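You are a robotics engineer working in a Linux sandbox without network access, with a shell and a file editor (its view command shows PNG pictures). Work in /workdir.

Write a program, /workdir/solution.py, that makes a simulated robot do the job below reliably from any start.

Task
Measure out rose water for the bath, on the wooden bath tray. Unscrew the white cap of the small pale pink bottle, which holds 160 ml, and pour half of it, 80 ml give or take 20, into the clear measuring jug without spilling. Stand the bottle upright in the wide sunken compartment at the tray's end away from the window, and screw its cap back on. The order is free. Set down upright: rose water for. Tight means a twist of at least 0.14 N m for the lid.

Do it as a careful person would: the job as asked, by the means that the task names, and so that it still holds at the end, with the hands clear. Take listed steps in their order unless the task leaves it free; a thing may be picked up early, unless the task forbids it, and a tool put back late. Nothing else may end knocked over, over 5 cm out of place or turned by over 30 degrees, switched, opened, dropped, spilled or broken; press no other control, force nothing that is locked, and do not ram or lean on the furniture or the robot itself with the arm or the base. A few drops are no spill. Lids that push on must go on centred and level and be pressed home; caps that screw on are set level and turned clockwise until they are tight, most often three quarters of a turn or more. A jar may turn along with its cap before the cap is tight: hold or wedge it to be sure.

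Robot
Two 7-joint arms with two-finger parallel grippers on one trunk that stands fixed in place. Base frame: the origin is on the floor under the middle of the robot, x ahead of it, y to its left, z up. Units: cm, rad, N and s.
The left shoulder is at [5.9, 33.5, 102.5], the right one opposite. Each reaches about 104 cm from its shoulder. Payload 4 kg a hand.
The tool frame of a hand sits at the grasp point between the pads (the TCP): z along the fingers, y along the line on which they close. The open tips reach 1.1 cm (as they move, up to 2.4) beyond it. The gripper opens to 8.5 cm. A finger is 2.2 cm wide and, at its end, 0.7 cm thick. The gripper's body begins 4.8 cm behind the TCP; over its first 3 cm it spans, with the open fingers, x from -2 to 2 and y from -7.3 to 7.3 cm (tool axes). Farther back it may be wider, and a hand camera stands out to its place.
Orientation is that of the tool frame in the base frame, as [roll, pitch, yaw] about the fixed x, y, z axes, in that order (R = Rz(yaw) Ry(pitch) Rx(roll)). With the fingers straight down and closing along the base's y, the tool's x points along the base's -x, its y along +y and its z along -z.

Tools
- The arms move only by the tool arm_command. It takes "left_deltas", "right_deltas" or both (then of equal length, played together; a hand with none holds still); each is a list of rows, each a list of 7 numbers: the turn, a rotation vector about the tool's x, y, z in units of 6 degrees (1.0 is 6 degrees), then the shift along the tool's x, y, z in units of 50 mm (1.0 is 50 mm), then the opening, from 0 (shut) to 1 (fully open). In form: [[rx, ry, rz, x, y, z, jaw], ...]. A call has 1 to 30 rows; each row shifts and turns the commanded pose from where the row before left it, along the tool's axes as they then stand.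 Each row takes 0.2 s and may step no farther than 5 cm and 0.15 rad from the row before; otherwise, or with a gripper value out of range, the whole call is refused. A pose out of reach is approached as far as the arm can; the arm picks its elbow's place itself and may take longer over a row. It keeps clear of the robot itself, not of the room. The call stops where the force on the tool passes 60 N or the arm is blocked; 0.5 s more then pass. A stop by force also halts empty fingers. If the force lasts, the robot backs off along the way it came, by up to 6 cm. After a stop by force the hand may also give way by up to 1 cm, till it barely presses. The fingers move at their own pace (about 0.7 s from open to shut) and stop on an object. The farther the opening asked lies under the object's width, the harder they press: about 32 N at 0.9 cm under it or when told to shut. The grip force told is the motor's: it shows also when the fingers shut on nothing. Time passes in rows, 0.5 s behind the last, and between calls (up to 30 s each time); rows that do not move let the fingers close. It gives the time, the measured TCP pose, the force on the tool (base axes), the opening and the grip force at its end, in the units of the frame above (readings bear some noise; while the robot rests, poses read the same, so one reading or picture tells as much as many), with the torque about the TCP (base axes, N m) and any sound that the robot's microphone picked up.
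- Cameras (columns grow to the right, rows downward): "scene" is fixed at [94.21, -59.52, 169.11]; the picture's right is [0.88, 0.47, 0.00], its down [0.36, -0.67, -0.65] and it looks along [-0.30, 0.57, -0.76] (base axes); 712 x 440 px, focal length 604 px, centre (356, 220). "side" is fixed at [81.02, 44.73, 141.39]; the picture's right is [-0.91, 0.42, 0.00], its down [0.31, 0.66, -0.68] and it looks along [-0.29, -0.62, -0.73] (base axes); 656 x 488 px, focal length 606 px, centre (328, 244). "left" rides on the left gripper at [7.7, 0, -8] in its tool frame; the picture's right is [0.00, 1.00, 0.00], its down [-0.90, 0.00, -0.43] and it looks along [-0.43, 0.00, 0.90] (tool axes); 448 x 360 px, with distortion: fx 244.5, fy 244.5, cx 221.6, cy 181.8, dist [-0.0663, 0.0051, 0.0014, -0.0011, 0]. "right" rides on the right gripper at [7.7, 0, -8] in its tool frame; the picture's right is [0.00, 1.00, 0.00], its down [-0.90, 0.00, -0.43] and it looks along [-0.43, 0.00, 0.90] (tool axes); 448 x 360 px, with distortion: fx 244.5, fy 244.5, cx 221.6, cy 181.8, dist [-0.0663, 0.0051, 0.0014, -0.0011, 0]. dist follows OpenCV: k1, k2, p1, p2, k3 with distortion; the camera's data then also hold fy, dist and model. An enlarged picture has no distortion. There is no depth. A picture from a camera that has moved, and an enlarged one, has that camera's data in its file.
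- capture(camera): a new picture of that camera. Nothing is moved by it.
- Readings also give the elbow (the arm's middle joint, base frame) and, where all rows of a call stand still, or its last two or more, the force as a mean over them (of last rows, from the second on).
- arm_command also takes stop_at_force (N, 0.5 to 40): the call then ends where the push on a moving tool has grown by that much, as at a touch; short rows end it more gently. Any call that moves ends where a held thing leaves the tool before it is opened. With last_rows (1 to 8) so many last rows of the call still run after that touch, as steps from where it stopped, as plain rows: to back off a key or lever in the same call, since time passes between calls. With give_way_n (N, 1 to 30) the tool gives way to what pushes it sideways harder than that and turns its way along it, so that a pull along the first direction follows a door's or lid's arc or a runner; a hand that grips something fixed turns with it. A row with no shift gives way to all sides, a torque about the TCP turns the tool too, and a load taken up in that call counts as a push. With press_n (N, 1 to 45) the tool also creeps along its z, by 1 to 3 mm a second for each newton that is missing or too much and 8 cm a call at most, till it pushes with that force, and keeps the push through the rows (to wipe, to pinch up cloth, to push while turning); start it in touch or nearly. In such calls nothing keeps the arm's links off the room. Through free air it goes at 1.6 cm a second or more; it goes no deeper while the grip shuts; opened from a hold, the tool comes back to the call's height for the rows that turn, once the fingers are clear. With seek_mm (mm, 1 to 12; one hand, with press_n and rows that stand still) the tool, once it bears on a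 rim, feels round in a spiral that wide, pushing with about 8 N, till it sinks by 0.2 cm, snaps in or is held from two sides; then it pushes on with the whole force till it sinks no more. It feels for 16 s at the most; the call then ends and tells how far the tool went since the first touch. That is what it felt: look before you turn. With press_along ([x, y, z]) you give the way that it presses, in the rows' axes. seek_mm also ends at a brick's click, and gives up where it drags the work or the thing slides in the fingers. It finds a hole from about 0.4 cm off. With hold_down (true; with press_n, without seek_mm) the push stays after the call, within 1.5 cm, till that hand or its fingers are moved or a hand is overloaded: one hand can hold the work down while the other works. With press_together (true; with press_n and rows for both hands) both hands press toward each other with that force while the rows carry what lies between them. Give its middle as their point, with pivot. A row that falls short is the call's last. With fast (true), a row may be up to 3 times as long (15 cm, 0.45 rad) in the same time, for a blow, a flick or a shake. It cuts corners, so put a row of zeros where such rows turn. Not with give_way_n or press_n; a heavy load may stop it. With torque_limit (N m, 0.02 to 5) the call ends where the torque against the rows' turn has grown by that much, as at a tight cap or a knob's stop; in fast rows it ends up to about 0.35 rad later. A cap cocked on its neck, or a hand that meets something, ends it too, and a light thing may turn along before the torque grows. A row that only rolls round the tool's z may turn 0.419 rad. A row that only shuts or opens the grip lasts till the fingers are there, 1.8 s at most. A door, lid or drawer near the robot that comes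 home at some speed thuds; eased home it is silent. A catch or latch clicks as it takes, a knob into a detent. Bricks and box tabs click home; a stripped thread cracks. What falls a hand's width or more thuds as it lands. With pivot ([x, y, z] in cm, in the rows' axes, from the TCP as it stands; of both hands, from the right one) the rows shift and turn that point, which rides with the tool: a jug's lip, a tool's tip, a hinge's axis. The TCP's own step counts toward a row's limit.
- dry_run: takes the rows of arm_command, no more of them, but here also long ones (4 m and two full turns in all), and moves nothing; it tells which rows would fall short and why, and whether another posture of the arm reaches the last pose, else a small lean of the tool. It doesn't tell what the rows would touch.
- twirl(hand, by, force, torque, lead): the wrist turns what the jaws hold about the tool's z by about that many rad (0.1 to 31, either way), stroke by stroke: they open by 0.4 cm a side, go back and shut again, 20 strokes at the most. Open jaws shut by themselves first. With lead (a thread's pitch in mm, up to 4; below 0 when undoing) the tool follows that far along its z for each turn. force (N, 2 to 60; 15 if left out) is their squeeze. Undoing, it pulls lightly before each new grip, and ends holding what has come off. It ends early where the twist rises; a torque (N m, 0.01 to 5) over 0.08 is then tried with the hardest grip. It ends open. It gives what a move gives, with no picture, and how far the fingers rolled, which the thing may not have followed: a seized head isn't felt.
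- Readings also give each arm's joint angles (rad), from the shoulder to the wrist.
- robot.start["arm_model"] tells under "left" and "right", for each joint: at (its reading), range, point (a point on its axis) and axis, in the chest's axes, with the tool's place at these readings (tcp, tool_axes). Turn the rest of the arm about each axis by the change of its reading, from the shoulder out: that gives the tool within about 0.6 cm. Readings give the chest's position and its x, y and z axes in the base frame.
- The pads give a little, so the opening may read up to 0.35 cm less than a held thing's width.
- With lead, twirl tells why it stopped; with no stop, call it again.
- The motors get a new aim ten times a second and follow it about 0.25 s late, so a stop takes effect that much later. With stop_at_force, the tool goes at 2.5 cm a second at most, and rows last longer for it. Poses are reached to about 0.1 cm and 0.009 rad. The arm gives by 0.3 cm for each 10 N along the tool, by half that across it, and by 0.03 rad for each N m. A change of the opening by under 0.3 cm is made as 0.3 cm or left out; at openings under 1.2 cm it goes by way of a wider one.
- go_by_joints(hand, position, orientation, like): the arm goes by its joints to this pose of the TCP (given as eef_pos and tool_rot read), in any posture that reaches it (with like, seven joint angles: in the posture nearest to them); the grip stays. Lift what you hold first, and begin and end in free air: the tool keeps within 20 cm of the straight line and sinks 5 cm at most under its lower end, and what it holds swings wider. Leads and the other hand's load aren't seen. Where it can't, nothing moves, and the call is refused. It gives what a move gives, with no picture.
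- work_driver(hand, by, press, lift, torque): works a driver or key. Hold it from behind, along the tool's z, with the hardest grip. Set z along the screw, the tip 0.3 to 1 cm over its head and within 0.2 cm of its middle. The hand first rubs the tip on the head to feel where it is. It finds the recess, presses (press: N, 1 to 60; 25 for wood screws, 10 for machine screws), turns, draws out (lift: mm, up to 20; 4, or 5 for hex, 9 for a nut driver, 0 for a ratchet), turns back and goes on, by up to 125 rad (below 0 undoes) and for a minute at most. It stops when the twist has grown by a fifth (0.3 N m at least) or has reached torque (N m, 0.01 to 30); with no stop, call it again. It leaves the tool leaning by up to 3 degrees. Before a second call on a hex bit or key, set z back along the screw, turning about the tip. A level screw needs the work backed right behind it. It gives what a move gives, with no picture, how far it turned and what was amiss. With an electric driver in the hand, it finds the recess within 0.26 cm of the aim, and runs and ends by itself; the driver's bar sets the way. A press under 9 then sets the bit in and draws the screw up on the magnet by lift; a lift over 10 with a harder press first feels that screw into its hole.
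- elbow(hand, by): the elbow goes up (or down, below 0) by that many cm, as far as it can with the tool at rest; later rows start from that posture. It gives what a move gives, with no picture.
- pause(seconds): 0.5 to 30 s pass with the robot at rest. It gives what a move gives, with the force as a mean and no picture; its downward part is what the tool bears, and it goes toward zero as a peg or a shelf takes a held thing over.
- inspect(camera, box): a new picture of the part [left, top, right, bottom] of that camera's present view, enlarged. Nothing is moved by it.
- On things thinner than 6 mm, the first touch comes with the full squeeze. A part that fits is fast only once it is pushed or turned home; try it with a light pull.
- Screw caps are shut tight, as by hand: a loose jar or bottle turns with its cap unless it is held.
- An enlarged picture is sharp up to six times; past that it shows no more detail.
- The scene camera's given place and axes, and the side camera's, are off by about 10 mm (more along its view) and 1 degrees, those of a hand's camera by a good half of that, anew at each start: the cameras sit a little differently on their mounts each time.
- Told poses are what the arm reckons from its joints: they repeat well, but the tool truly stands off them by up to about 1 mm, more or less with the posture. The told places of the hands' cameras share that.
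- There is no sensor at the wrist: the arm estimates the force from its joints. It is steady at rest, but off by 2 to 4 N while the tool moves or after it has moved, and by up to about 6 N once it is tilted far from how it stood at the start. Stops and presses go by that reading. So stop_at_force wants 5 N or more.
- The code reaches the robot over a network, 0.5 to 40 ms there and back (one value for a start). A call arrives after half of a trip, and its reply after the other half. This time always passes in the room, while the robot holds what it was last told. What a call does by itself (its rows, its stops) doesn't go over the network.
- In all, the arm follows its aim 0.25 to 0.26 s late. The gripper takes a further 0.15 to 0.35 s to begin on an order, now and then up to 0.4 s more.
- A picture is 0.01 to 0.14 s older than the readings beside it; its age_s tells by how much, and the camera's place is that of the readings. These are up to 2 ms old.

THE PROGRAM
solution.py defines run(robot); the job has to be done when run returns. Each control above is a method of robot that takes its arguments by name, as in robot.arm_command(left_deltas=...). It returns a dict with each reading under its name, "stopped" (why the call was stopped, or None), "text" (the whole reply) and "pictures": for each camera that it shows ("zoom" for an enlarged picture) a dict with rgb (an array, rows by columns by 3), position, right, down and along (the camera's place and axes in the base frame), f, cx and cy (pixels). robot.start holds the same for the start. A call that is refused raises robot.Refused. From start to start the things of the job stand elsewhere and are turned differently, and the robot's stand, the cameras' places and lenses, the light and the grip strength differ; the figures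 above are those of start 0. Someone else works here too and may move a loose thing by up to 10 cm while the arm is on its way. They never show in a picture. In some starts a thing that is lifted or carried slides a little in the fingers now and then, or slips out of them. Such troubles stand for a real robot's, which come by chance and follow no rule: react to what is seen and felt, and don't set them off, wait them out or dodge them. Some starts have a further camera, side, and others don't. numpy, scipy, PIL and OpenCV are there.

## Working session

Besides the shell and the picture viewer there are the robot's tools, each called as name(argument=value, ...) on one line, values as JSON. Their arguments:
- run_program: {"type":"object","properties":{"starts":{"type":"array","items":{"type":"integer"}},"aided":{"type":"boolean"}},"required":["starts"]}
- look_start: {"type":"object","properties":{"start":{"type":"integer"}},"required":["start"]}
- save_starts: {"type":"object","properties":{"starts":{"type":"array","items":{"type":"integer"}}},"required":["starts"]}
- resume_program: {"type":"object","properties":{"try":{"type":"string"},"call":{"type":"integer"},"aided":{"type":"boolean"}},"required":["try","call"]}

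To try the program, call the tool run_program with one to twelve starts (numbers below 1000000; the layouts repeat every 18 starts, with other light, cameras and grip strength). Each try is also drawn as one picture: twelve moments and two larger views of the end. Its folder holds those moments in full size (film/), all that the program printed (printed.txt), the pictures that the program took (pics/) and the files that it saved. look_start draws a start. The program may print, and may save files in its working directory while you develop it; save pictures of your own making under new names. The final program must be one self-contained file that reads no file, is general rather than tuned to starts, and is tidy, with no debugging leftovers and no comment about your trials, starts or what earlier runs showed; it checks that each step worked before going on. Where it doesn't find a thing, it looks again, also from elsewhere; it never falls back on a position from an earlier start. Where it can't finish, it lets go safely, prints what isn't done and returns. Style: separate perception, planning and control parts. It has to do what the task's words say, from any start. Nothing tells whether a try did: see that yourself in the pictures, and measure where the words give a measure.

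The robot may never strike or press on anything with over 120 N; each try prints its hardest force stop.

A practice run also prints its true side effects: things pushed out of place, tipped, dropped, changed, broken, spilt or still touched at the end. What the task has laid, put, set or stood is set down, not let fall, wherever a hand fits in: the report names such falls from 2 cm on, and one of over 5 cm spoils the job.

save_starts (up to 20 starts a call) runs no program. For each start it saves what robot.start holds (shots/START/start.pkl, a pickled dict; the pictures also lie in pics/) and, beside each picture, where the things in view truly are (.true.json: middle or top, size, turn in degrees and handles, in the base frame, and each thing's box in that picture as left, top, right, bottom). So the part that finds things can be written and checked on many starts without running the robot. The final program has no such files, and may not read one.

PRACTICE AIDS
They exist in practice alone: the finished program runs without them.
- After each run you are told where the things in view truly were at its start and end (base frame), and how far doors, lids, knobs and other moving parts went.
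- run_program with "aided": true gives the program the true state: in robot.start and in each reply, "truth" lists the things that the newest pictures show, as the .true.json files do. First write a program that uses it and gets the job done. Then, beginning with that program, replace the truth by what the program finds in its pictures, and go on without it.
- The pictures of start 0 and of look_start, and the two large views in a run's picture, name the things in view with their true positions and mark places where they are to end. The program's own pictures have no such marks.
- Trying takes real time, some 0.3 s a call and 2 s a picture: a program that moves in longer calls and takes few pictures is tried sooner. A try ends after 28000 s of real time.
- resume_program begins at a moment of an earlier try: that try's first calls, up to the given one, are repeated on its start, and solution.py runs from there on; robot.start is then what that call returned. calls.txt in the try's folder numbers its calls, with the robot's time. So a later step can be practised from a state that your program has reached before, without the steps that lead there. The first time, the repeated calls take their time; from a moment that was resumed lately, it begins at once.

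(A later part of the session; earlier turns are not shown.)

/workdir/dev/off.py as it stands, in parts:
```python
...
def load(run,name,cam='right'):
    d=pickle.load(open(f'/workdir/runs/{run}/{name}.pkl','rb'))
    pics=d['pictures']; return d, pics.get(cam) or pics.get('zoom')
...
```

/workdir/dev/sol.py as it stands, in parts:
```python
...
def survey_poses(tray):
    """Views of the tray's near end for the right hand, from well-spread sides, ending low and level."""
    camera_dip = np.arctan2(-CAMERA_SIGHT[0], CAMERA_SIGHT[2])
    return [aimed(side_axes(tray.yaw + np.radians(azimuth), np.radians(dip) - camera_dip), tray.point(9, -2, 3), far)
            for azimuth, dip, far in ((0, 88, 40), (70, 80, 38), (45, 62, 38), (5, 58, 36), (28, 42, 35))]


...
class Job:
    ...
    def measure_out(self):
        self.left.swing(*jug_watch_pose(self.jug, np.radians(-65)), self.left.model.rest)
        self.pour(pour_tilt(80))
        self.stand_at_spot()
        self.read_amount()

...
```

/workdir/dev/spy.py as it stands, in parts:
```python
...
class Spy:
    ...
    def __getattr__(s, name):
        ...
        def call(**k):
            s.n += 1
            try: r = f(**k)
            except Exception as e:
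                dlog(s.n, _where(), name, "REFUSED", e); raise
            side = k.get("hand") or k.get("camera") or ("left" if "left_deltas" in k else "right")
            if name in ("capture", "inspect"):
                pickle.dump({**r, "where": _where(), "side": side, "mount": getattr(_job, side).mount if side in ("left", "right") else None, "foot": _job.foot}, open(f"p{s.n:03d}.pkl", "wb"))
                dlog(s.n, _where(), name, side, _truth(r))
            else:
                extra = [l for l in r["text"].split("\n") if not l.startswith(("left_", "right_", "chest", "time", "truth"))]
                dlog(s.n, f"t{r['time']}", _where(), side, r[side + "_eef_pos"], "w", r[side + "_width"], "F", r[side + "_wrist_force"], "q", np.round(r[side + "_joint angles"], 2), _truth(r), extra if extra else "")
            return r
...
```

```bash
    dlog("    search", name, place, "off", place - centre, f"score {score:.2f}", "" if score >= enough else "REJECTED", f"{time.process_time() - t:.1f}s")
    return place if score >= enough else None
_calibrate = calibrate_mount
def calibrate_mount(views):
    m = _calibrate(views); dlog("    mount", m[:3], np.degrees(m[3:])); return m
_find_level = find_level
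def find_level(*a):
    v = _find_level(*a); dlog("    level", v); return v
_Job = Job
def Job(robot):
    global _job
    _job = _Job(robot); return _job
_run = run
def run(robot):
    pickle.dump(robot.start, open("p000.pkl", "wb"))
    try: _run(Spy(robot))
    except Exception:
        dlog(traceback.format_exc()); raise
E
cat > dev/build.sh <<'E'
#!/bin/sh
cd /workdir; cat dev/sol.py dev/spy.py > solution.py; python3 -m py_compile solution.py
E
chmod +x dev/build.sh; dev/build.sh
cat > /tmp/t4.py <<'E'
import sys,pickle,time; sys.path.insert(0,'/workdir/dev')
from sol import *
np.set_printoptions(precision=2, suppress=True, linewidth=220)
st=pickle.load(open('/workdir/shots/0/start.pkl','rb'))
L=ArmModel(st,'left');R=ArmModel(st,'right');print(L.span,L.hand_length,L.shoulder)
print(down_axes(np.pi),np.degrees(pour_tilt(80)),liquid_below(0,10.38),liquid_below(0,5.35))
for C in [(63,6),(68,1),(73,1),(68,-4),(73,-4)]:
    tray=Tray(np.array([*C,57.]),0); jug=tray.point(12,5,1.8)
    s,l=standing_spot(tray,jug,L); print(C,s,np.degrees(np.arccos(l[2,2])))
    t=time.time()
    for p,a in survey_poses(tray):
        q=R.posture(p,a,[0.2, 1.0, -0.1, 1.5, 0.0, -0.9 - 1.2 * a[2, 2], 0.1]); f=R.forward(q); print('   ',p,q,np.linalg.norm(f[0]-p).round(2),f[2][3])
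    p,a=jug_watch_pose(jug,np.radians(-65)); q=L.posture(p,a,L.rest); f=L.forward(q); print('  watch',p,a[:,2],q,np.linalg.norm(f[0]-p).round(2),f[2][3],time.time()-t)
for b in [(8.2,-4.7),(9.4,-4),(13,-4.7),(7.6,-7.6),(12,-8)]:
    foot=tray.point(*b,1.8); az=grasp_azimuth(foot,jug)
    r=carry_route(foot,az,tray.point(0,5),tray,jug)
    print(b,np.degrees(az),jug_clearance(foot,az,6.6,jug),tray.local(r[8][0]),min(jug_clearance(p,a,4.8,jug) for p,a in r))
E
python3 /tmp/t4.py
```

```text
73.51721681355275 30.950021001609212 [  5.93  33.53 102.47]
[[-1.  0. -0.]
 [ 0.  1.  0.]
 [ 0.  0. -1.]] 86.7269592035571 161.6491600394554 81.03229311924986
(63, 6) [62.8  6.  57. ] 0.0
    [67.46  4.   89.33] [ 0.43  0.91 -0.51  1.15  0.91  0.94 -1.17] 0.0 [ 36.31 -19.8  128.5 ]
    [69.19 -3.73 86.45] [ 0.12  0.89 -0.18  1.29 -0.6   0.72  1.42] 0.0 [ 38.44 -29.58 129.05]
    [60.69 -7.31 82.61] [ 0.09  0.82 -0.17  2.09  0.63 -0.66 -0.05] 0.0 [ 36.62 -30.74 131.24]
    [55.59  2.56 79.74] [ 0.6   1.04 -0.51  1.97 -0.96 -1.22  0.48] 0.0 [ 36.2  -13.16 124.03]
    [53.87 -5.64 73.76] [ 0.35  1.43 -0.22  2.27  0.05 -1.82  0.25] 0.0 [ 45.35 -19.42 108.57]
  watch [66.56 29.1  89.18] [ 0.14 -0.31 -0.94] [-0.64  1.25 -1.51  1.29  1.07  1.3   3.05] 0.01 [ 37.07  57.67 116.52] 0.15392708778381348
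(68, 1) [67.8  1.  57. ] 0.0
    [72.46 -1.   89.33] [ 0.36  0.92 -0.43  1.09  0.79  0.89 -0.99] 0.0 [ 37.51 -21.85 128.03]
    [74.19 -8.73 86.45] [ 0.08  0.97 -0.08  1.09 -0.64  0.89  1.47] 0.0 [ 40.65 -30.72 126.23]
    [ 65.69 -12.31  82.61] [ 0.04  0.84 -0.05  1.95  0.96 -0.67 -0.33] 0.0 [ 37.39 -32.41 130.49]
    [60.59 -2.44 79.74] [ 0.46  1.02 -0.45  1.99 -0.82 -1.12  0.46] 0.0 [ 38.14 -17.61 124.84]
    [ 58.87 -10.64  73.76] [ 0.19  1.38 -0.12  2.21  0.23 -1.68  0.22] 0.0 [ 46.61 -25.75 110.73]
  watch [71.56 24.1  89.18] [ 0.14 -0.31 -0.94] [-0.46  1.27 -1.49  1.06  1.09  1.34  3.05] 0.01 [ 41.45  51.67 115.38] 0.14969682693481445
(73, 1) [72.8  6.  57. ] 0.5000000000005914
    [77.46 -1.   89.33] [ 0.38  1.03 -0.36  0.84  0.67  0.96 -0.81] 0.0 [ 39.49 -20.17 124.48]
    [79.19 -8.73 86.45] [ 0.09  1.11 -0.05  0.78 -0.59  1.04  1.36] 0.0 [ 43.48 -30.14 121.37]
    [ 70.69 -12.31  82.61] [ 0.04  0.89 -0.04  1.77  1.11 -0.61 -0.52] 0.0 [ 38.74 -32.33 128.9 ]
    [65.59 -2.44 79.74] [ 0.42  1.03 -0.41  1.86 -0.8  -1.    0.54] 0.0 [ 38.98 -18.88 124.45]
    [ 63.87 -10.64  73.76] [ 0.16  1.33 -0.11  2.08  0.25 -1.5   0.18] 0.0 [ 46.35 -26.89 112.71]
  watch [76.56 24.1  89.18] [ 0.14 -0.31 -0.94] [-0.33  1.34 -1.55  0.77  1.17  1.45  3.05] 0.01 [ 44.23  47.25 112.84] 0.15271663665771484
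(68, -4) [67.8 -3.  57. ] 0.0
    [72.46 -6.   89.33] [ 0.28  0.86 -0.41  1.21  0.77  0.8  -0.95] 0.0 [ 36.78 -24.88 129.98]
    [ 74.19 -13.73  86.45] [ 0.03  0.96 -0.01  1.11 -0.71  0.95  1.57] 0.0 [ 40.45 -32.49 126.62]
    [ 65.69 -17.31  82.61] [-0.01  0.84  0.05  1.95  1.1  -0.76 -0.42] 0.0 [ 37.31 -34.   130.56]
    [60.59 -7.44 79.74] [ 0.39  0.99 -0.41  2.1  -0.7  -1.13  0.38] 0.0 [ 38.74 -20.35 125.68]
    [ 58.87 -15.64  73.76] [ 0.08  1.38 -0.05  2.24  0.37 -1.71  0.22] 0.0 [ 47.22 -30.2  110.44]
  watch [71.56 19.1  89.18] [ 0.14 -0.31 -0.94] [-0.37  1.25 -1.43  1.06  1.06  1.3   3.05] 0.01 [ 42.61  48.35 116.47] 0.15441012382507324
(73, -4) [72.8  1.  57. ] 3.0000000000000444
    [77.46 -6.   89.33] [ 0.3   0.96 -0.34  0.98  0.64  0.87 -0.78] 0.0 [ 38.95 -23.36 126.79]
    [ 79.19 -13.73  86.45] [ 0.03  1.09  0.    0.81 -0.66  1.08  1.46] 0.0 [ 43.34 -32.25 121.85]
    [ 70.69 -17.31  82.61] [-0.01  0.89  0.04  1.77  1.23 -0.71 -0.59] 0.0 [ 38.68 -34.01 128.96]
    [65.59 -7.44 79.74] [ 0.35  1.   -0.37  1.97 -0.67 -1.    0.44] 0.0 [ 39.34 -21.63 125.48]
    [ 63.87 -15.64  73.76] [ 0.07  1.33 -0.04  2.1   0.38 -1.53  0.15] 0.0 [ 46.76 -30.69 112.65]
  watch [76.56 19.1  89.18] [ 0.14 -0.31 -0.94] [-0.25  1.32 -1.5   0.76  1.14  1.42  3.05] 0.01 [ 45.08  44.09 113.51] 0.15415740013122559
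(8.2, -4.7) 29.999999999999996 2.217457963487612 [ 2. -2.  0.] 2.576409354045352
(9.4, -4) 40.0 1.5280872095419449 [ 2. -4.  0.] 1.7496963756631443
(13, -4.7) 29.999999999999996 0.6098153583025558 [ 8. -8.  0.] 1.4288691704204455
(7.6, -7.6) 29.999999999999996 4.929804625905781 [2. 2. 0.] 3.004801819828879
(12, -8) 29.999999999999996 3.9247733086564764 [ 4. -2.  0.] 2.9369531668506417
```

```bash
cd /workdir && python3 - <<'E'
s=open('dev/sol.py').read()
s=s.replace("np.radians(-65)), self.left.model.rest)","np.radians(-65)), [-0.1, 1.0, -0.5, 1.0, 0.5, 1.3, -2.3])")
s=s.replace("(28, 42, 35)","(28, 45, 35)")
open('dev/sol.py','w').write(s)
E
dev/build.sh
```

```text
(no output)
```

run_program(starts=[2,0], aided=true)

```text
start 2: the program ran to its end; ended at 215 s after 98 calls; force stops 0; side effects: none; picture: runs/010_start2/film.png
truly, at the start (base frame, cm): rose water bottle middle [77.6, -5.1, 66.2], turned -40.0 degrees; measuring jug middle [81.2, 6.0, 64.6], turned 0.0 degrees; bath tray's end compartment top [68.0, 1.0, 57.0], turned -90.0 degrees; lid middle [77.6, -5.1, 73.1], turned -40.0 degrees
truly, at the end (base frame, cm): rose water bottle middle [67.8, 1.7, 64.4], turned -45.0 degrees; measuring jug middle [81.2, 6.0, 64.6], turned 0.0 degrees; bath tray's end compartment top [68.0, 1.0, 57.0], turned -90.0 degrees; lid middle [67.8, 1.7, 71.3], turned 28.0 degrees; strawberry middle [92.4, -2.4, 60.3], turned 70.0 degrees; bunch of grapes middle [93.8, 1.7, 60.9], turned -80.0 degrees; cheese slice middle [94.5, -6.3, 60.6], turned -78.0 degrees; cheese slice middle [94.5, -6.1, 60.2], turned -83.0 degrees; snack plate middle [94.8, -1.2, 59.8], turned -90.0 degrees; strawberry middle [97.0, -1.4, 60.3],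 turned -78.0 degrees
truly, parts that move: wire book rest turns from 0 (shut) to 35 (open) degrees: -0 at the start, -0 to -0 on the way, -0 at the end
watch [-0.24  0.04  0.15]
seat [ 0.09 -0.01 -0.01]
[67.56  1.58 57.29]

start 0: the program ran to its end; ended at 226 s after 109 calls; force stops 0; side effects: none; picture: runs/010_start0/film.png
truly, at the start (base frame, cm): rose water bottle middle [76.2, -3.7, 66.2], turned 140.0 degrees; measuring jug middle [81.2, 6.0, 64.6], turned 0.0 degrees; bath tray's end compartment top [68.0, 1.0, 57.0], turned -90.0 degrees; lid middle [76.2, -3.7, 73.1], turned 140.0 degrees
truly, at the end (base frame, cm): rose water bottle middle [67.9, 1.1, 64.4], turned 135.0 degrees; measuring jug middle [81.2, 6.0, 64.6], turned 0.0 degrees; bath tray's end compartment top [68.0, 1.0, 57.0], turned -90.0 degrees; lid middle [67.9, 1.1, 71.3], turned -157.0 degrees; strawberry middle [92.4, -2.4, 60.3], turned 70.0 degrees; bunch of grapes middle [93.8, 1.7, 60.9], turned -80.0 degrees; cheese slice middle [94.5, -6.3, 60.6], turned -78.0 degrees; cheese slice middle [94.5, -6.1, 60.2], turned -83.0 degrees; snack plate middle [94.8, -1.2, 59.8], turned -90.0 degrees; strawberry middle [97.0, -1.4, 60.3], turned -78.0 degrees
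truly, parts that move: wire book rest turns from 0 (shut) to 35 (open) degrees: -0 at the start, -0 to -0 on the way, -0 at the end
watch [-0.07  1.46  0.32]
seat [-0.11  0.    0.01]
[67.91  1.02 56.96]
```

```bash
cd /workdir; sed -e 's/ q \[[^]]*\]//' runs/010_start0/log.txt | cut -c1-260
```

```text
    search TRAY_AFAR [67.97  1.17 56.62  0.  ] off [ 1.97  1.17 -0.38  0.  ] score 0.61  0.9s
1 t11.9 survey>survey_views>swing_right>swing right [72.45, -0.79, 88.97] w 8.53 F [0.0, 0.5, 0.3]  B[76.2, -3.7, 66.2]t0y140 L[76.2, -3.7, 73.1]t0y140 J[81.2, 6.0, 64.6]t0y0 
2 survey>survey_views>look capture right  B[76.2, -3.7, 66.2]t0y140 L[76.2, -3.7, 73.1]t0y140 J[81.2, 6.0, 64.6]t0y0
3 t19.7 survey>survey_views>swing_right>swing right [74.2, -8.56, 86.05] w 8.53 F [2.1, 1.1, 0.4]  B[76.2, -3.7, 66.2]t0y140 L[76.2, -3.7, 73.1]t0y140 J[81.2, 6.0, 64.6]t0y0 
4 survey>survey_views>look capture right  B[76.2, -3.7, 66.2]t0y140 L[76.2, -3.7, 73.1]t0y140 J[81.2, 6.0, 64.6]t0y0
5 t25.5 survey>survey_views>swing_right>swing right [65.69, -12.18, 82.18] w 8.53 F [2.0, 0.9, 1.3]  B[76.2, -3.7, 66.2]t0y140 L[76.2, -3.7, 73.1]t0y140 J[81.2, 6.0, 64.6]t0y0 
6 survey>survey_views>look capture right  B[76.2, -3.7, 66.2]t0y140 L[76.2, -3.7, 73.1]t0y140 J[81.2, 6.0, 64.6]t0y0
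7 t31.3 survey>survey_views>swing_right>swing right [60.6, -2.27, 79.32] w 8.53 F [1.9, 1.3, 1.3]  B[76.2, -3.7, 66.2]t0y140 L[76.2, -3.7, 73.1]t0y140 J[81.2, 6.0, 64.6]t0y0 
8 survey>survey_views>look capture right  B[76.2, -3.7, 66.2]t0y140 L[76.2, -3.7, 73.1]t0y140 J[81.2, 6.0, 64.6]t0y0
9 t35.0 survey>survey_views>swing_right>swing right [59.49, -10.13, 74.44] w 8.53 F [3.1, 1.1, 2.3]  B[76.2, -3.7, 66.2]t0y140 L[76.2, -3.7, 73.1]t0y140 J[81.2, 6.0, 64.6]t0y0 
10 survey>survey_views>look capture right  B[76.2, -3.7, 66.2]t0y140 L[76.2, -3.7, 73.1]t0y140 J[81.2, 6.0, 64.6]t0y0
    mount [-0.28  0.14 -0.48] [ 0.09 -0.13 -0.36]
    search TRAY [67.95  0.95 56.91 -0.  ] off [-0.02 -0.22  0.28 -0.01] score 0.54  1.1s
    search JUG [79.9   5.82 58.84] off [-0.06  4.91  0.13] score 0.57  0.5s
    search CAP_AFAR [76.12 -3.74 73.67] off [-1.83 -4.65  0.76] score 0.69  0.4s
11 t39.2 take_bottle>close_in>move>travel right [64.98, -10.22, 67.86] w 6.64 F [3.4, 0.9, 1.1]  B[76.2, -3.7, 66.2]t0y140 L[76.2, -3.7, 73.1]t0y140 J[81.2, 6.0, 64.6]t0y0 ["right joints allow a turn about the tool's z of: [4.363, -4.014]"]
12 take_bottle>close_in>sight_bottle>find>look capture right  B[76.2, -3.7, 66.2]t0y140 L[76.2, -3.7, 73.1]t0y140 J[81.2, 6.0, 64.6]t0y0
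    search CAP [76.31 -3.74 73.84] off [ 0.19 -0.    0.18] score 0.67  0.1s
13 take_bottle>close_in>sight_bottle>find>zoom inspect right  B[76.2, -3.7, 66.2]t0y140 L[76.2, -3.7, 73.1]t0y140 J[81.2, 6.0, 64.6]t0y0
    search CAP [76.16 -3.82 73.85] off [-0.15 -0.08  0.01] score 0.64  0.1s
14 t40.8 take_bottle>close_in>move>travel right [71.05, -6.77, 67.2] w 6.64 F [1.6, 0.4, 0.1]  B[76.2, -3.7, 66.2]t0y140 L[76.2, -3.7, 73.1]t0y140 J[81.2, 6.0, 64.6]t0y0 ["right joints allow a turn about the tool's z of: [4.363, -4.189]"]
15 take_bottle>close_in>sight_bottle>find>look capture right  B[76.2, -3.7, 66.2]t0y140 L[76.2, -3.7, 73.1]t0y140 J[81.2, 6.0, 64.6]t0y0
    search CAP [76.3  -3.7  73.84] off [ 0.14  0.11 -0.01] score 0.59  0.1s
16 t42.4 take_bottle>close_in>move>travel right [76.24, -3.61, 66.44] w 6.64 F [0.3, 1.6, 2.1]  B[76.2, -3.7, 66.2]t0y140 L[76.2, -3.7, 73.1]t0y140 J[81.2, 6.0, 64.6]t0y0 ["right joints allow a turn about the tool's z of: [4.363, -4.363]"]
17 take_bottle>close_in>sight_bottle>find>look capture right  B[76.2, -3.7, 66.2]t0y140 L[76.2, -3.7, 73.1]t0y140 J[81.2, 6.0, 64.6]t0y0
    search CAP [76.21 -3.81 73.87] off [-0.09 -0.11  0.03] score 0.63  0.2s
18 t43.4 take_bottle>close_on_bottle>move>travel right [76.22, -3.9, 66.45] w 6.64 F [1.2, 2.5, 1.9]  B[76.2, -3.7, 66.2]t0y140 L[76.2, -3.7, 73.1]t0y140 J[81.2, 6.0, 64.6]t0y0 ["right joints allow a turn about the tool's z of: [4.363, -4.363]"]
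19 t45.2 take_bottle>close_on_bottle>grip right [76.21, -3.88, 66.45] w 4.64 F [1.9, 2.4, 2.1]  B[76.3, -3.8, 66.2]t0y139 L[76.3, -3.8, 73.1]t0y139 J[81.2, 6.0, 64.6]t0y0 ["right joints allow a turn about the tool's z of: [4.363, -4.363]"]
20 take_bottle>close_on_bottle>sight_bottle>find>look capture right  B[76.3, -3.8, 66.2]t0y139 L[76.3, -3.8, 73.1]t0y139 J[81.2, 6.0, 64.6]t0y0
    search CAP [76.31 -3.87 73.89] off [ 0.1  -0.06  0.02] score 0.64  0.1s
21 take_bottle>close_on_bottle>sight_bottle>find>zoom inspect right  B[76.3, -3.8, 66.2]t0y139 L[76.3, -3.8, 73.1]t0y139 J[81.2, 6.0, 64.6]t0y0
    search CAP [76.26 -3.91 73.89] off [-0.05 -0.04  0.  ] score 0.63  0.1s
22 read_amount>look capture right  B[76.3, -3.8, 66.2]t0y139 L[76.3, -3.8, 73.1]t0y139 J[81.2, 6.0, 64.6]t0y0
23 read_amount>zoom inspect right  B[76.3, -3.8, 66.2]t0y139 L[76.3, -3.8, 73.1]t0y139 J[81.2, 6.0, 64.6]t0y0
    level None
24 t46.4 stand_at_spot>carry_to_spot>lift>travel right [76.19, -3.88, 68.38] w 4.6 F [1.3, 0.6, 0.2]  B[76.2, -3.9, 66.2]t1y137 L[76.2, -3.9, 73.1]t1y137 J[81.2, 6.0, 64.6]t0y0 ["right joints allow a turn about the tool's z of: [4.363, -4.538]"]
25 stand_at_spot>carry_to_spot>lift>still_held>sight_bottle>find>look capture right  B[76.2, -3.9, 66.2]t1y137 L[76.2, -3.9, 73.1]t1y137 J[81.2, 6.0, 64.6]t0y0
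    search CAP [74.51 -5.32 75.15] off [-1.71 -1.4  -0.67] score 0.42 REJECTED 0.1s
26 stand_at_spot>carry_to_spot>lift>still_held>sight_bottle>find>look capture right  B[76.2, -3.9, 66.2]t1y137 L[76.2, -3.9, 73.1]t1y137 J[81.2, 6.0, 64.6]t0y0
    search CAP [76.21 -3.96 73.86] off [-0.01 -0.04  0.54] score 0.60  0.5s
27 t48.6 stand_at_spot>set_down>feel_toward>travel right [76.3, -3.83, 68.39] w 4.6 F [2.0, 1.1, 0.7]  B[76.3, -3.8, 66.2]t1y137 L[76.4, -3.8, 73.1]t1y137 J[81.2, 6.0, 64.6]t0y0 ["right joints allow a turn about the tool's z of: [4.363, -4.538]", "stopped in r
28 t49.7 stand_at_spot>set_down>grip right [76.22, -3.88, 68.36] w 6.64 F [1.7, 1.5, 0.7]  B[76.1, -3.8, 66.2]t0y136 L[76.1, -3.8, 73.1]t0y136 J[81.2, 6.0, 64.6]t0y0 ["right joints allow a turn about the tool's z of: [4.363, -4.538]"]
29 t51.2 stand_at_spot>set_down right [76.21, -3.88, 68.34] w 6.64 F [1.7, 1.6, 0.8]  B[76.1, -3.8, 66.2]t0y136 L[76.1, -3.8, 73.1]t0y136 J[81.2, 6.0, 64.6]t0y0 
30 stand_at_spot>set_down>sight_bottle>find>look capture right  B[76.1, -3.8, 66.2]t0y136 L[76.1, -3.8, 73.1]t0y136 J[81.2, 6.0, 64.6]t0y0
    search CAP [76.13 -3.86 73.85] off [-0.08  0.1   0.05] score 0.62  0.2s
31 t52.4 stand_at_spot>set_down>close_on_bottle>move>travel right [76.14, -3.84, 66.48] w 6.64 F [2.1, 2.0, 1.6]  B[76.1, -3.8, 66.2]t0y136 L[76.1, -3.8, 73.1]t0y136 J[81.2, 6.0, 64.6]t0y0 ["right joints allow a turn about the tool's z of: [4.363, -4.363]"]
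32 t54.2 stand_at_spot>set_down>close_on_bottle>grip right [76.08, -3.84, 66.46] w 4.6 F [2.3, 1.8, 1.2]  B[76.1, -3.8, 66.2]t0y136 L[76.1, -3.8, 73.1]t0y136 J[81.2, 6.0, 64.6]t0y0 ["right joints allow a turn about the tool's z of: [4.363, -4.363]"]
33 stand_at_spot>set_down>close_on_bottle>sight_bottle>find>look capture right  B[76.1, -3.8, 66.2]t0y136 L[76.1, -3.8, 73.1]t0y136 J[81.2, 6.0, 64.6]t0y0
    search CAP [76.08 -3.89 73.86] off [-0.05 -0.03  0.01] score 0.63  0.1s
34 stand_at_spot>set_down>close_on_bottle>sight_bottle>find>zoom inspect right  B[76.1, -3.8, 66.2]t0y136 L[76.1, -3.8, 73.1]t0y136 J[81.2, 6.0, 64.6]t0y0
    search CAP [76.1  -3.87 73.86] off [ 0.01  0.02 -0.  ] score 0.67  0.1s
35 t55.4 stand_at_spot>carry_to_spot>lift>travel right [76.1, -3.91, 68.42] w 4.6 F [2.3, 2.1, -1.3]  B[76.1, -3.9, 68.1]t0y136 L[76.1, -3.9, 75.1]t0y136 J[81.2, 6.0, 64.6]t0y0 ["right joints allow a turn about the tool's z of: [4.363, -4.538]"]
36 stand_at_spot>carry_to_spot>lift>still_held>sight_bottle>find>look capture right  B[76.1, -3.9, 68.1]t0y136 L[76.1, -3.9, 75.1]t0y136 J[81.2, 6.0, 64.6]t0y0
    search CAP [76.14 -3.93 75.8 ] off [ 0.02  0.   -0.02] score 0.67  0.1s
37 t59.7 stand_at_spot>carry_to_spot>travel right [67.8, 0.99, 68.48] w 4.6 F [3.6, 1.3, -1.4]  B[67.8, 1.0, 68.2]t0y136 L[67.8, 1.0, 75.1]t0y136 J[81.2, 6.0, 64.6]t0y0 ["right joints allow a turn about the tool's z of: [4.363, -4.189]"]
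38 stand_at_spot>carry_to_spot>still_held>sight_bottle>find>look capture right  B[67.8, 1.0, 68.2]t0y136 L[67.8, 1.0, 75.1]t0y136 J[81.2, 6.0, 64.6]t0y0
    search CAP [67.84  1.   75.87] off [0.   0.04 0.01] score 0.62  0.1s
39 t61.0 stand_at_spot>set_down>travel right [67.71, 0.95, 65.38] w 4.6 F [3.8, 1.5, 0.9]  B[67.7, 1.0, 65.1]t0y136 L[67.8, 1.0, 72.0]t0y136 J[81.2, 6.0, 64.6]t0y0 ["right joints allow a turn about the tool's z of: [4.363, -4.014]"]
40 t62.9 stand_at_spot>set_down>feel_toward>travel right [67.85, 1.03, 64.7] w 4.6 F [2.9, 1.1, 3.5]  B[67.9, 1.1, 64.4]t0y136 L[67.9, 1.1, 71.3]t0y136 J[81.2, 6.0, 64.6]t0y0 ["right joints allow a turn about the tool's z of: [4.189, -4.014]", "stopped in row 
41 t64.0 stand_at_spot>set_down>grip right [67.85, 1.03, 64.7] w 6.64 F [2.6, 1.1, 3.4]  B[67.9, 1.1, 64.4]t0y136 L[67.9, 1.1, 71.3]t0y136 J[81.2, 6.0, 64.6]t0y0 ["right joints allow a turn about the tool's z of: [4.189, -4.014]"]
42 t65.5 stand_at_spot>set_down right [67.85, 1.03, 64.7] w 6.64 F [2.6, 1.1, 3.6]  B[67.9, 1.1, 64.4]t0y136 L[67.9, 1.1, 71.3]t0y136 J[81.2, 6.0, 64.6]t0y0 
43 stand_at_spot>set_down>sight_bottle>find>look capture right  B[67.9, 1.1, 64.4]t0y136 L[67.9, 1.1, 71.3]t0y136 J[81.2, 6.0, 64.6]t0y0
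    search CAP [67.87  1.   72.07] off [0.03 0.01 0.07] score 0.62  0.3s
44 t66.5 stand_at_spot>set_down>close_on_bottle>move>travel right [67.85, 1.03, 64.7] w 6.64 F [2.6, 1.1, 3.4]  B[67.9, 1.1, 64.4]t0y136 L[67.9, 1.1, 71.3]t0y136 J[81.2, 6.0, 64.6]t0y0 ["right joints allow a turn about the tool's z of: [4.189, -4.014]"]
45 t68.4 stand_at_spot>set_down>close_on_bottle>grip right [67.85, 1.03, 64.7] w 4.6 F [2.6, 1.1, 3.4]  B[67.9, 1.1, 64.4]t0y136 L[67.9, 1.1, 71.3]t0y136 J[81.2, 6.0, 64.6]t0y0 ["right joints allow a turn about the tool's z of: [4.189, -4.014]"]
46 stand_at_spot>set_down>close_on_bottle>sight_bottle>find>look capture right  B[67.9, 1.1, 64.4]t0y136 L[67.9, 1.1, 71.3]t0y136 J[81.2, 6.0, 64.6]t0y0
    search CAP [67.87  1.   72.07] off [ 0.   -0.01  0.  ] score 0.62  0.1s
47 stand_at_spot>set_down>close_on_bottle>sight_bottle>find>zoom inspect right  B[67.9, 1.1, 64.4]t0y136 L[67.9, 1.1, 71.3]t0y136 J[81.2, 6.0, 64.6]t0y0
    search CAP [67.88  0.99 72.08] off [ 0.   -0.01  0.01] score 0.63  0.1s
48 t69.4 unscrew_cap>lean_bottle>move>travel right [67.85, 1.02, 64.7] w 4.6 F [2.5, 0.7, 3.3]  B[67.9, 1.1, 64.4]t0y135 L[67.9, 1.1, 71.3]t0y135 J[81.2, 6.0, 64.6]t0y0 ["right joints allow a turn about the tool's z of: [4.189, -4.014]"]
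49 unscrew_cap>find>look capture right  B[67.9, 1.1, 64.4]t0y135 L[67.9, 1.1, 71.3]t0y135 J[81.2, 6.0, 64.6]t0y0
    search CAP [67.88  0.99 72.06] off [ 0.01  0.01 -0.02] score 0.60  0.1s
50 unscrew_cap>find>zoom inspect right  B[67.9, 1.1, 64.4]t0y135 L[67.9, 1.1, 71.3]t0y135 J[81.2, 6.0, 64.6]t0y0
    search CAP [67.91  0.99 72.07] off [ 0.03 -0.    0.  ] score 0.61  0.1s
51 t72.2 unscrew_cap>centre_on_cap>move>travel left [65.23, 2.37, 84.08] w 5.84 F [1.1, -0.5, 0.8]  B[67.9, 1.1, 64.4]t0y135 L[67.9, 1.1, 71.3]t0y135 J[81.2, 6.0, 64.6]t0y0 ["left joints allow a turn about the tool's z of: [1.222, -5.411]"]
52 t73.7 unscrew_cap>centre_on_cap>move>travel left [67.86, 0.9, 76.07] w 5.84 F [2.2, -2.1, 0.4]  B[67.9, 1.1, 64.4]t0y135 L[67.9, 1.1, 71.3]t0y135 J[81.2, 6.0, 64.6]t0y0 ["left joints allow a turn about the tool's z of: [1.047, -5.411]"]
53 unscrew_cap>centre_on_cap>find>look capture left  B[67.9, 1.1, 64.4]t0y135 L[67.9, 1.1, 71.3]t0y135 J[81.2, 6.0, 64.6]t0y0
    search CAP [67.17  1.04 73.26] off [-0.7   0.06  1.18] score 0.80  0.1s
54 unscrew_cap>centre_on_cap>find>zoom inspect left  B[67.9, 1.1, 64.4]t0y135 L[67.9, 1.1, 71.3]t0y135 J[81.2, 6.0, 64.6]t0y0
    search CAP [67.39  1.21 72.91] off [ 0.22  0.17 -0.35] score 0.70  0.1s
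55 t77.3 unscrew_cap>centre_on_cap>move>travel left [67.88, 1.02, 76.09] w 5.84 F [2.2, -0.7, -0.3]  B[67.9, 1.1, 64.4]t0y135 L[67.9, 1.1, 71.3]t0y135 J[81.2, 6.0, 64.6]t0y0 ["left joints allow a turn about the tool's z of: [2.618, -3.84]"]
56 t80.8 unscrew_cap>centre_on_cap>move>travel left [67.81, 1.05, 75.99] w 5.84 F [2.1, -0.2, -0.1]  B[67.9, 1.1, 64.4]t0y135 L[67.9, 1.1, 71.3]t0y135 J[81.2, 6.0, 64.6]t0y0 ["left joints allow a turn about the tool's z of: [4.189, -2.269]"]
57 unscrew_cap>centre_on_cap>find>look capture left  B[67.9, 1.1, 64.4]t0y135 L[67.9, 1.1, 71.3]t0y135 J[81.2, 6.0, 64.6]t0y0
    search CAP [68.29  0.92 72.71] off [ 0.42 -0.06  0.63] score 0.76  0.1s
58 unscrew_cap>centre_on_cap>find>zoom inspect left  B[67.9, 1.1, 64.4]t0y135 L[67.9, 1.1, 71.3]t0y135 J[81.2, 6.0, 64.6]t0y0
    search CAP [68.36  0.97 72.8 ] off [0.07 0.06 0.09] score 0.77  0.1s
59 t82.4 unscrew_cap>move>travel left [67.95, 1.12, 72.65] w 5.84 F [1.0, -1.8, 0.2]  B[67.9, 1.1, 64.4]t0y135 L[67.9, 1.1, 71.3]t0y135 J[81.2, 6.0, 64.6]t0y0 ["left joints allow a turn about the tool's z of: [4.189, -2.269]"]
60 t83.7 unscrew_cap>grip left [67.95, 1.12, 72.66] w 2.73 F [1.0, -1.6, 0.1]  B[67.9, 1.1, 64.4]t0y135 L[67.9, 1.1, 71.3]t0y135 J[81.2, 6.0, 64.6]t0y0 ["left joints allow a turn about the tool's z of: [4.189, -2.269]"]
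61 t108.2 unscrew_cap>twirl_off>twirl left [67.87, 1.13, 73.44] w 2.73 F [2.5, -1.0, 0.0]  B[67.9, 1.1, 64.4]t0y135 L[67.8, 1.1, 72.1]t0y65 J[81.2, 6.0, 64.6]t0y0 ['fingers rolled: -5.061', 'strokes: 3', 'stopped: it has come off its thread and is still held']
62 t109.7 unscrew_cap>move>travel left [67.88, 1.09, 78.51] w 2.73 F [2.0, -1.9, -1.1]  B[67.9, 1.1, 64.4]t0y135 L[67.8, 1.1, 77.2]t0y65 J[81.2, 6.0, 64.6]t0y0 ["left joints allow a turn about the tool's z of: [6.109, -0.349]"]
63 unscrew_cap>find>look capture right  B[67.9, 1.1, 64.4]t0y135 L[67.8, 1.1, 77.2]t0y65 J[81.2, 6.0, 64.6]t0y0
    search RING [68.03  1.1  70.  ] off [0.16 0.12 0.02] score 0.77  0.1s
64 unscrew_cap>find>zoom inspect right  B[67.9, 1.1, 64.4]t0y135 L[67.8, 1.1, 77.2]t0y65 J[81.2, 6.0, 64.6]t0y0
    search RING [68.    1.08 70.01] off [-0.02 -0.02  0.01] score 0.74  0.1s
65 t112.2 unscrew_cap>move>travel left [60.88, 12.1, 88.41] w 2.73 F [1.6, -1.9, -0.3]  B[67.9, 1.1, 64.4]t0y135 L[60.8, 12.1, 87.1]t0y65 J[81.2, 6.0, 64.6]t0y0 ["left joints allow a turn about the tool's z of: [6.283, -0.698]"]
66 t113.0 unscrew_cap>lean_bottle>move>travel right [67.84, 1.04, 64.7] w 4.6 F [1.9, 0.9, 2.3]  B[67.9, 1.1, 64.4]t0y135 L[60.8, 12.1, 87.1]t0y65 J[81.2, 6.0, 64.6]t0y0 ["right joints allow a turn about the tool's z of: [4.189, -4.014]"]
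67 t115.8 measure_out>swing left [71.42, 23.89, 89.17] w 2.73 F [1.4, -2.0, -0.3]  B[67.9, 1.1, 64.4]t0y135 L[71.6, 23.5, 87.9]t20y39 J[81.2, 6.0, 64.6]t0y0 
68 t119.4 measure_out>pour>lift>travel right [67.79, 1.05, 79.59] w 4.6 F [2.7, 1.0, 0.3]  B[67.8, 1.1, 79.3]t0y136 L[71.6, 23.4, 87.9]t20y39 J[81.2, 6.0, 64.6]t0y0 ["right joints allow a turn about the tool's z of: [4.887, -4.712]"]
69 measure_out>pour>lift>still_held>sight_bottle>find>look capture right  B[67.8, 1.1, 79.3]t0y136 L[71.6, 23.4, 87.9]t20y39 J[81.2, 6.0, 64.6]t0y0
    search RING [67.99  1.18 84.95] off [0.19 0.18 0.08] score 0.44  0.1s
70 t121.8 measure_out>pour>travel right [82.85, -2.83, 79.58] w 4.6 F [1.8, 1.6, 0.5]  B[82.9, -2.8, 79.3]t0y125 L[71.6, 23.4, 88.0]t20y39 J[81.2, 6.0, 64.6]t0y0 ["right joints allow a turn about the tool's z of: [4.887, -5.061]"]
71 measure_out>pour>watch_jug>look capture left  B[82.9, -2.8, 79.3]t0y125 L[71.6, 23.4, 88.0]t20y39 J[81.2, 6.0, 64.6]t0y0
    search JUG [79.83  7.28 59.16] off [-0.12  6.38  0.45] score 0.50  0.2s
PRINT watch [-0.07  1.46  0.32]
72 measure_out>pour>still_held>sight_bottle>find>look capture right  B[82.9, -2.8, 79.3]t0y125 L[71.6, 23.4, 87.9]t20y39 J[81.2, 6.0, 64.6]t0y0
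    search RING [82.99 -2.76 84.93] off [-0.1  -0.04 -0.01] score 0.66  0.1s
73 t128.6 measure_out>pour right [82.79, -2.65, 74.47] w 4.6 F [3.1, 0.9, -0.5]  B[82.9, -3.3, 74.5]t87y-170 L[71.6, 23.4, 87.9]t20y39 J[81.2, 6.0, 64.6]t0y0 ["right joints allow a turn about the tool's z of: [5.934, -2.793]"]
74 t134.2 measure_out>pour right [82.81, -2.71, 74.42] w 4.6 F [3.1, 0.7, -1.0]  B[82.9, -3.3, 74.4]t87y-170 L[71.6, 23.4, 87.9]t20y39 J[81.2, 6.0, 64.6]t0y0 ["right joints allow a turn about the tool's z of: [5.934, -2.967]"]
75 measure_out>pour>look capture left  B[82.9, -3.3, 74.4]t87y-170 L[71.6, 23.4, 87.9]t20y39 J[81.2, 6.0, 64.6]t0y0
76 t139.5 measure_out>pour right [82.86, -2.71, 79.57] w 4.6 F [3.0, 0.2, 0.8]  B[82.7, -2.7, 78.9]t2y125 L[71.6, 23.4, 87.9]t20y39 J[81.2, 6.0, 64.6]t0y0 ["right joints allow a turn about the tool's z of: [4.887, -5.061]"]
77 t141.6 measure_out>pour>travel right [67.75, 1.04, 79.58] w 4.6 F [2.7, 0.6, 1.3]  B[67.6, 1.0, 78.9]t1y135 L[71.6, 23.4, 87.9]t20y39 J[81.2, 6.0, 64.6]t0y0 ["right joints allow a turn about the tool's z of: [4.887, -4.712]"]
78 measure_out>pour>still_held>sight_bottle>find>look capture right  B[67.6, 1.0, 78.9]t2y135 L[71.6, 23.4, 87.9]t20y39 J[81.2, 6.0, 64.6]t0y0
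    search RING [67.8   1.05 84.35] off [-0.08 -0.08 -0.58] score 0.58  0.1s
79 t144.7 measure_out>pour>set_down>travel right [67.75, 1.02, 65.85] w 4.6 F [3.3, 0.8, 2.5]  B[67.6, 1.0, 65.2]t1y135 L[71.6, 23.4, 87.9]t20y39 J[81.2, 6.0, 64.6]t0y0 ["right joints allow a turn about the tool's z of: [4.363, -4.014]"]
80 t146.7 measure_out>pour>set_down>feel_toward>travel right [67.89, 1.03, 65.12] w 4.6 F [1.6, 1.1, 2.3]  B[67.8, 1.0, 64.4]t1y135 L[71.6, 23.4, 88.0]t20y39 J[81.2, 6.0, 64.6]t0y0 ["right joints allow a turn about the tool's z of: [4.189, -4.014]", "stopped i
81 t147.8 measure_out>pour>set_down>grip right [67.8, 1.01, 65.14] w 6.64 F [2.1, 1.4, 2.0]  B[67.8, 1.1, 64.4]t0y135 L[71.6, 23.4, 87.9]t20y39 J[81.2, 6.0, 64.6]t0y0 ["right joints allow a turn about the tool's z of: [4.189, -4.014]"]
82 t149.4 measure_out>pour>set_down right [67.8, 1.01, 65.14] w 6.64 F [2.1, 1.5, 2.1]  B[67.8, 1.1, 64.4]t0y135 L[71.6, 23.4, 87.9]t20y39 J[81.2, 6.0, 64.6]t0y0 
83 measure_out>pour>set_down>sight_bottle>find>look capture right  B[67.8, 1.1, 64.4]t0y135 L[71.6, 23.4, 87.9]t20y39 J[81.2, 6.0, 64.6]t0y0
    search RING [67.95  1.11 70.04] off [0.16 0.07 0.13] score 0.78  0.1s
84 t150.2 measure_out>pour>set_down>close_on_bottle>move>travel right [67.9, 1.17, 64.65] w 6.64 F [1.6, 1.8, 1.7]  B[67.8, 1.1, 64.4]t0y135 L[71.6, 23.4, 87.9]t20y39 J[81.2, 6.0, 64.6]t0y0 ["right joints allow a turn about the tool's z of: [4.189, -4.014]"]
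85 t152.5 measure_out>pour>set_down>close_on_bottle>grip right [67.92, 1.13, 64.72] w 4.6 F [1.9, 2.1, 1.1]  B[67.8, 1.1, 64.4]t0y136 L[71.6, 23.4, 87.9]t20y39 J[81.2, 6.0, 64.6]t0y0 ["right joints allow a turn about the tool's z of: [4.189, -4.014]"]
86 measure_out>pour>set_down>close_on_bottle>sight_bottle>find>look capture right  B[67.8, 1.1, 64.4]t0y136 L[71.6, 23.4, 87.9]t20y39 J[81.2, 6.0, 64.6]t0y0
    search RING [67.95  1.14 70.05] off [-0.01  0.02  0.01] score 0.78  0.1s
87 measure_out>pour>set_down>close_on_bottle>sight_bottle>find>zoom inspect right  B[67.8, 1.1, 64.4]t0y136 L[71.6, 23.4, 87.9]t20y39 J[81.2, 6.0, 64.6]t0y0
    search RING [67.95  1.13 70.05] off [ 0.01 -0.01  0.  ] score 0.75  0.1s
88 measure_out>read_amount>look capture right  B[67.8, 1.1, 64.4]t0y136 L[71.6, 23.4, 87.9]t20y39 J[81.2, 6.0, 64.6]t0y0
89 measure_out>read_amount>zoom inspect right  B[67.8, 1.1, 64.4]t0y136 L[71.6, 23.4, 87.9]t20y39 J[81.2, 6.0, 64.6]t0y0
    level None
90 t153.5 screw_cap_on>lean_bottle>move>travel right [67.9, 1.17, 64.73] w 4.6 F [1.1, 1.9, 0.7]  B[67.8, 1.1, 64.4]t1y135 L[71.6, 23.4, 87.9]t20y39 J[81.2, 6.0, 64.6]t0y0 ["right joints allow a turn about the tool's z of: [4.189, -4.014]"]
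91 t157.5 screw_cap_on>swing left [60.9, 12.07, 88.4] w 2.73 F [2.0, -0.6, -1.8]  B[67.8, 1.1, 64.4]t0y136 L[60.9, 12.0, 87.1]t0y65 J[81.2, 6.0, 64.6]t0y0 
92 screw_cap_on>find>look capture right  B[67.8, 1.1, 64.4]t0y136 L[60.9, 12.1, 87.1]t0y65 J[81.2, 6.0, 64.6]t0y0
    search RING [68.    1.16 69.99] off [ 0.09 -0.04 -0.07] score 0.77  0.1s
93 screw_cap_on>find>zoom inspect right  B[67.8, 1.1, 64.4]t0y136 L[60.9, 12.1, 87.1]t0y65 J[81.2, 6.0, 64.6]t0y0
    search RING [67.95  1.13 70.02] off [-0.05 -0.03  0.03] score 0.75  0.1s
94 t160.2 screw_cap_on>move>travel left [67.74, 1.24, 78.54] w 2.73 F [0.6, -0.4, -0.8]  B[67.8, 1.1, 64.4]t0y136 L[67.7, 1.2, 77.4]t0y63 J[81.2, 6.0, 64.6]t0y0 ["left joints allow a turn about the tool's z of: [6.283, -0.175]"]
95 t161.3 screw_cap_on>move>travel left [67.82, 1.15, 75.64] w 2.73 F [2.8, -1.6, -0.2]  B[67.8, 1.1, 64.4]t0y136 L[67.8, 1.1, 74.5]t0y63 J[81.2, 6.0, 64.6]t0y0 ["left joints allow a turn about the tool's z of: [6.283, -0.175]"]
96 t164.2 screw_cap_on>feel_toward>travel left [67.82, 1.17, 73.24] w 2.73 F [0.0, -1.4, -0.2]  B[67.8, 1.1, 64.4]t0y136 L[67.8, 1.1, 72.1]t0y63 J[81.2, 6.0, 64.6]t0y0 ["left joints allow a turn about the tool's z of: [6.283, -0.175]"]
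97 t187.7 screw_cap_on>twirl left [67.74, 1.22, 72.91] w 4.12 F [1.7, -2.4, 0.0]  B[67.8, 1.1, 64.4]t1y136 L[67.8, 1.1, 71.6]t1y23 J[81.2, 6.0, 64.6]t0y0 ['fingers rolled: 6.999', 'strokes: 3']
98 t215.6 screw_cap_on>twirl left [67.75, 1.21, 72.88] w 4.12 F [1.8, -1.5, 0.4]  B[67.8, 1.1, 64.4]t1y135 L[67.8, 1.1, 71.4]t1y-157 J[81.2, 6.0, 64.6]t0y0 ['fingers rolled: 2.775', 'strokes: 4', 'stopped: the twist at the wrist rose to the torque asked for']
99 t216.5 screw_cap_on>grip left [67.75, 1.21, 72.88] w 4.83 F [1.9, -1.5, 0.5]  B[67.8, 1.1, 64.4]t1y135 L[67.8, 1.1, 71.4]t1y-157 J[81.2, 6.0, 64.6]t0y0 ["left joints allow a turn about the tool's z of: [3.316, -3.316]"]
100 t218.0 screw_cap_on>move>travel left [67.79, 1.18, 77.9] w 4.83 F [1.5, -1.3, -1.2]  B[67.8, 1.1, 64.4]t1y135 L[67.8, 1.1, 71.4]t1y-157 J[81.2, 6.0, 64.6]t0y0 ["left joints allow a turn about the tool's z of: [3.316, -3.316]"]
101 screw_cap_on>find>look capture right  B[67.8, 1.1, 64.4]t1y135 L[67.8, 1.1, 71.4]t1y-157 J[81.2, 6.0, 64.6]t0y0
    search CAP [67.83  1.14 72.05] off [-0.07 -0.07 -0.11] score 0.58  0.1s
102 screw_cap_on>find>zoom inspect right  B[67.8, 1.1, 64.4]t1y135 L[67.8, 1.1, 71.4]t1y-157 J[81.2, 6.0, 64.6]t0y0
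    search CAP [67.74  1.04 72.09] off [-0.09 -0.1   0.04] score 0.60  0.1s
PRINT seat [-0.11  0.    0.01]
103 t220.6 screw_cap_on>move>travel left [60.79, 12.23, 88.44] w 4.83 F [1.2, -1.6, 0.3]  B[67.8, 1.1, 64.4]t1y135 L[67.8, 1.1, 71.4]t1y-157 J[81.2, 6.0, 64.6]t0y0 ["left joints allow a turn about the tool's z of: [3.491, -3.665]"]
104 t221.3 screw_cap_on>lean_bottle>move>travel right [67.93, 1.14, 64.72] w 4.6 F [1.3, 0.1, 1.7]  B[67.8, 1.1, 64.4]t1y135 L[67.8, 1.1, 71.4]t1y-157 J[81.2, 6.0, 64.6]t0y0 ["right joints allow a turn about the tool's z of: [4.189, -4.014]"]
105 t222.4 let_go>back_off>grip right [67.93, 1.14, 64.73] w 6.64 F [1.5, 0.3, 1.6]  B[67.9, 1.1, 64.4]t0y135 L[67.9, 1.1, 71.3]t0y-157 J[81.2, 6.0, 64.6]t0y0 ["right joints allow a turn about the tool's z of: [4.189, -4.014]"]
106 t224.4 let_go>back_off>move>travel right [56.82, -5.34, 66.29] w 6.64 F [1.7, 1.0, 1.8]  B[67.9, 1.1, 64.4]t0y135 L[67.9, 1.1, 71.3]t0y-157 J[81.2, 6.0, 64.6]t0y0 ["right joints allow a turn about the tool's z of: [4.363, -3.665]"]
107 let_go>sight_bottle>find>look capture right  B[67.9, 1.1, 64.4]t0y135 L[67.9, 1.1, 71.3]t0y-157 J[81.2, 6.0, 64.6]t0y0
    search CAP [68.2   1.21 72.03] off [ 0.25  0.08 -0.12] score 0.62  0.1s
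108 let_go>sight_bottle>find>zoom inspect right  B[67.9, 1.1, 64.4]t0y135 L[67.9, 1.1, 71.3]t0y-157 J[81.2, 6.0, 64.6]t0y0
    search CAP [67.91  1.02 72.06] off [-0.3  -0.18  0.03] score 0.66  0.1s
PRINT [67.91  1.02 56.96]
109 t226.2 let_go>move>travel right [56.68, -5.37, 76.36] w 6.64 F [3.2, 0.8, 1.3]  B[67.9, 1.1, 64.4]t0y135 L[67.9, 1.1, 71.3]t0y-157 J[81.2, 6.0, 64.6]t0y0 ["right joints allow a turn about the tool's z of: [4.712, -4.363]"]
```

View /workdir/runs/010_start0/film.png

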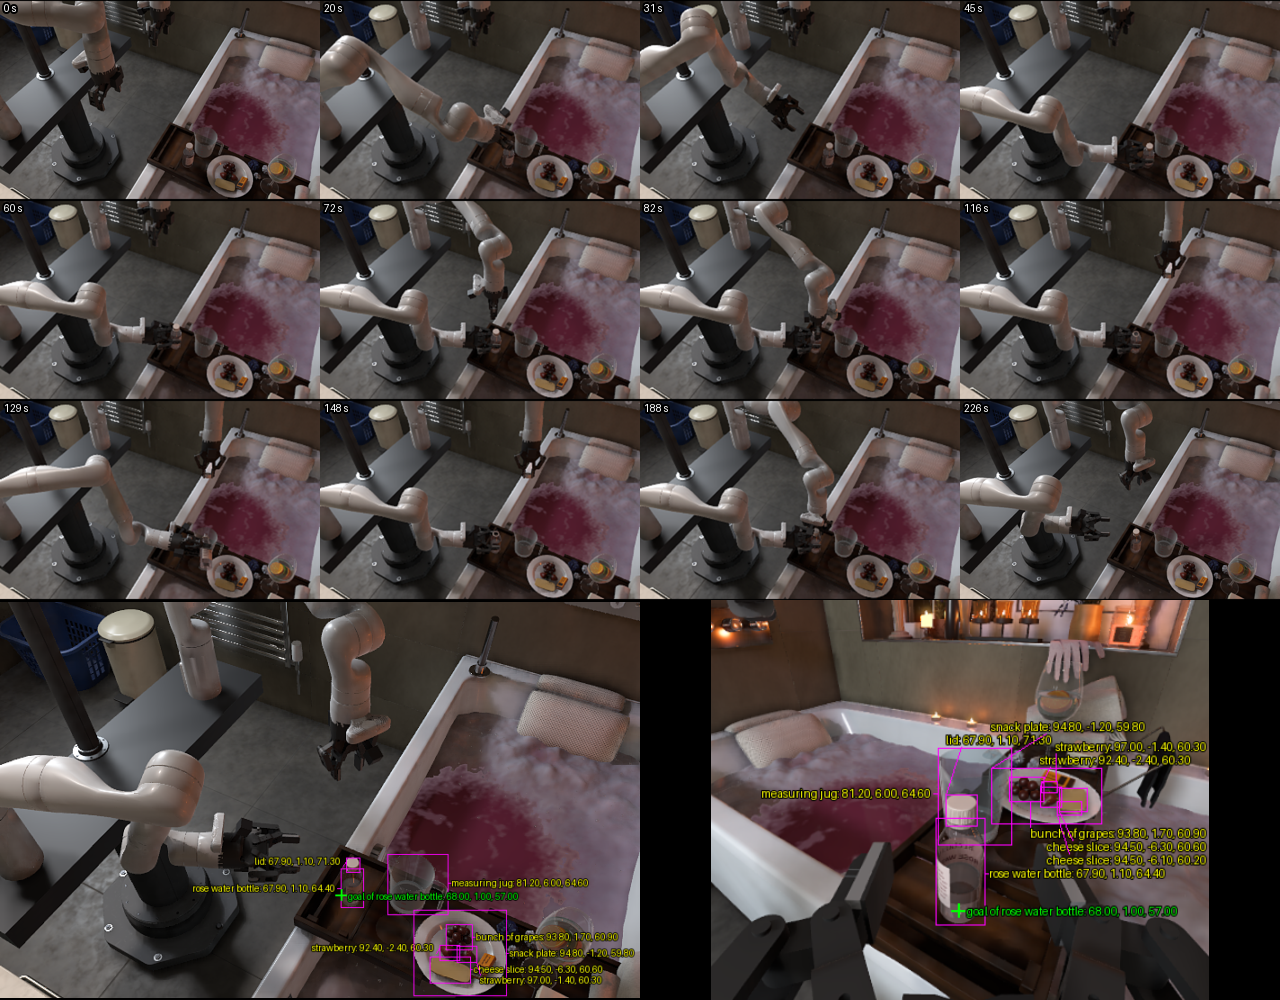

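```bash
cd /workdir; cat > dev/show.py <<'E'
import sys,pickle,cv2,numpy as np
def img(run,n,gamma=0.75):
    d=pickle.load(open(f'/workdir/runs/{run}/p{int(n):03d}.pkl','rb')); p=list(d['pictures'].values())[0]
    im=np.ascontiguousarray((255*(p['rgb']/255.)**gamma).astype(np.uint8)[...,::-1]); im=cv2.resize(im,(448,360))
    cv2.putText(im,f'{run} {n}',(4,14),0,0.45,(0,255,255),1); return im
def grid(ims,cols=3,out='/tmp/v.png'):
    while len(ims)%cols: ims.append(0*ims[0])
    cv2.imwrite(out,np.vstack([np.hstack(ims[i:i+cols]) for i in range(0,len(ims),cols)]))
if __name__=='__main__':
    grid([img(*a.split(':')) for a in sys.argv[1:]])
E
grep -n "read_amount>zoom" runs/010_start2/log.txt | cut -c1-40; python3 dev/show.py 010_start0:23 010_start0:89 010_start0:69 010_start0:72 010_start0:75 010_start0:108 010_start2:23 010_start2:78 010_start2:96
sed -i 's/"chest", "time", "truth"))\]/"chest", "time", "truth")) and "joints allow" not in l]/' dev/spy.py
```

```text
34:23 read_amount>zoom inspect right  B[
111:78 measure_out>read_amount>zoom insp
```

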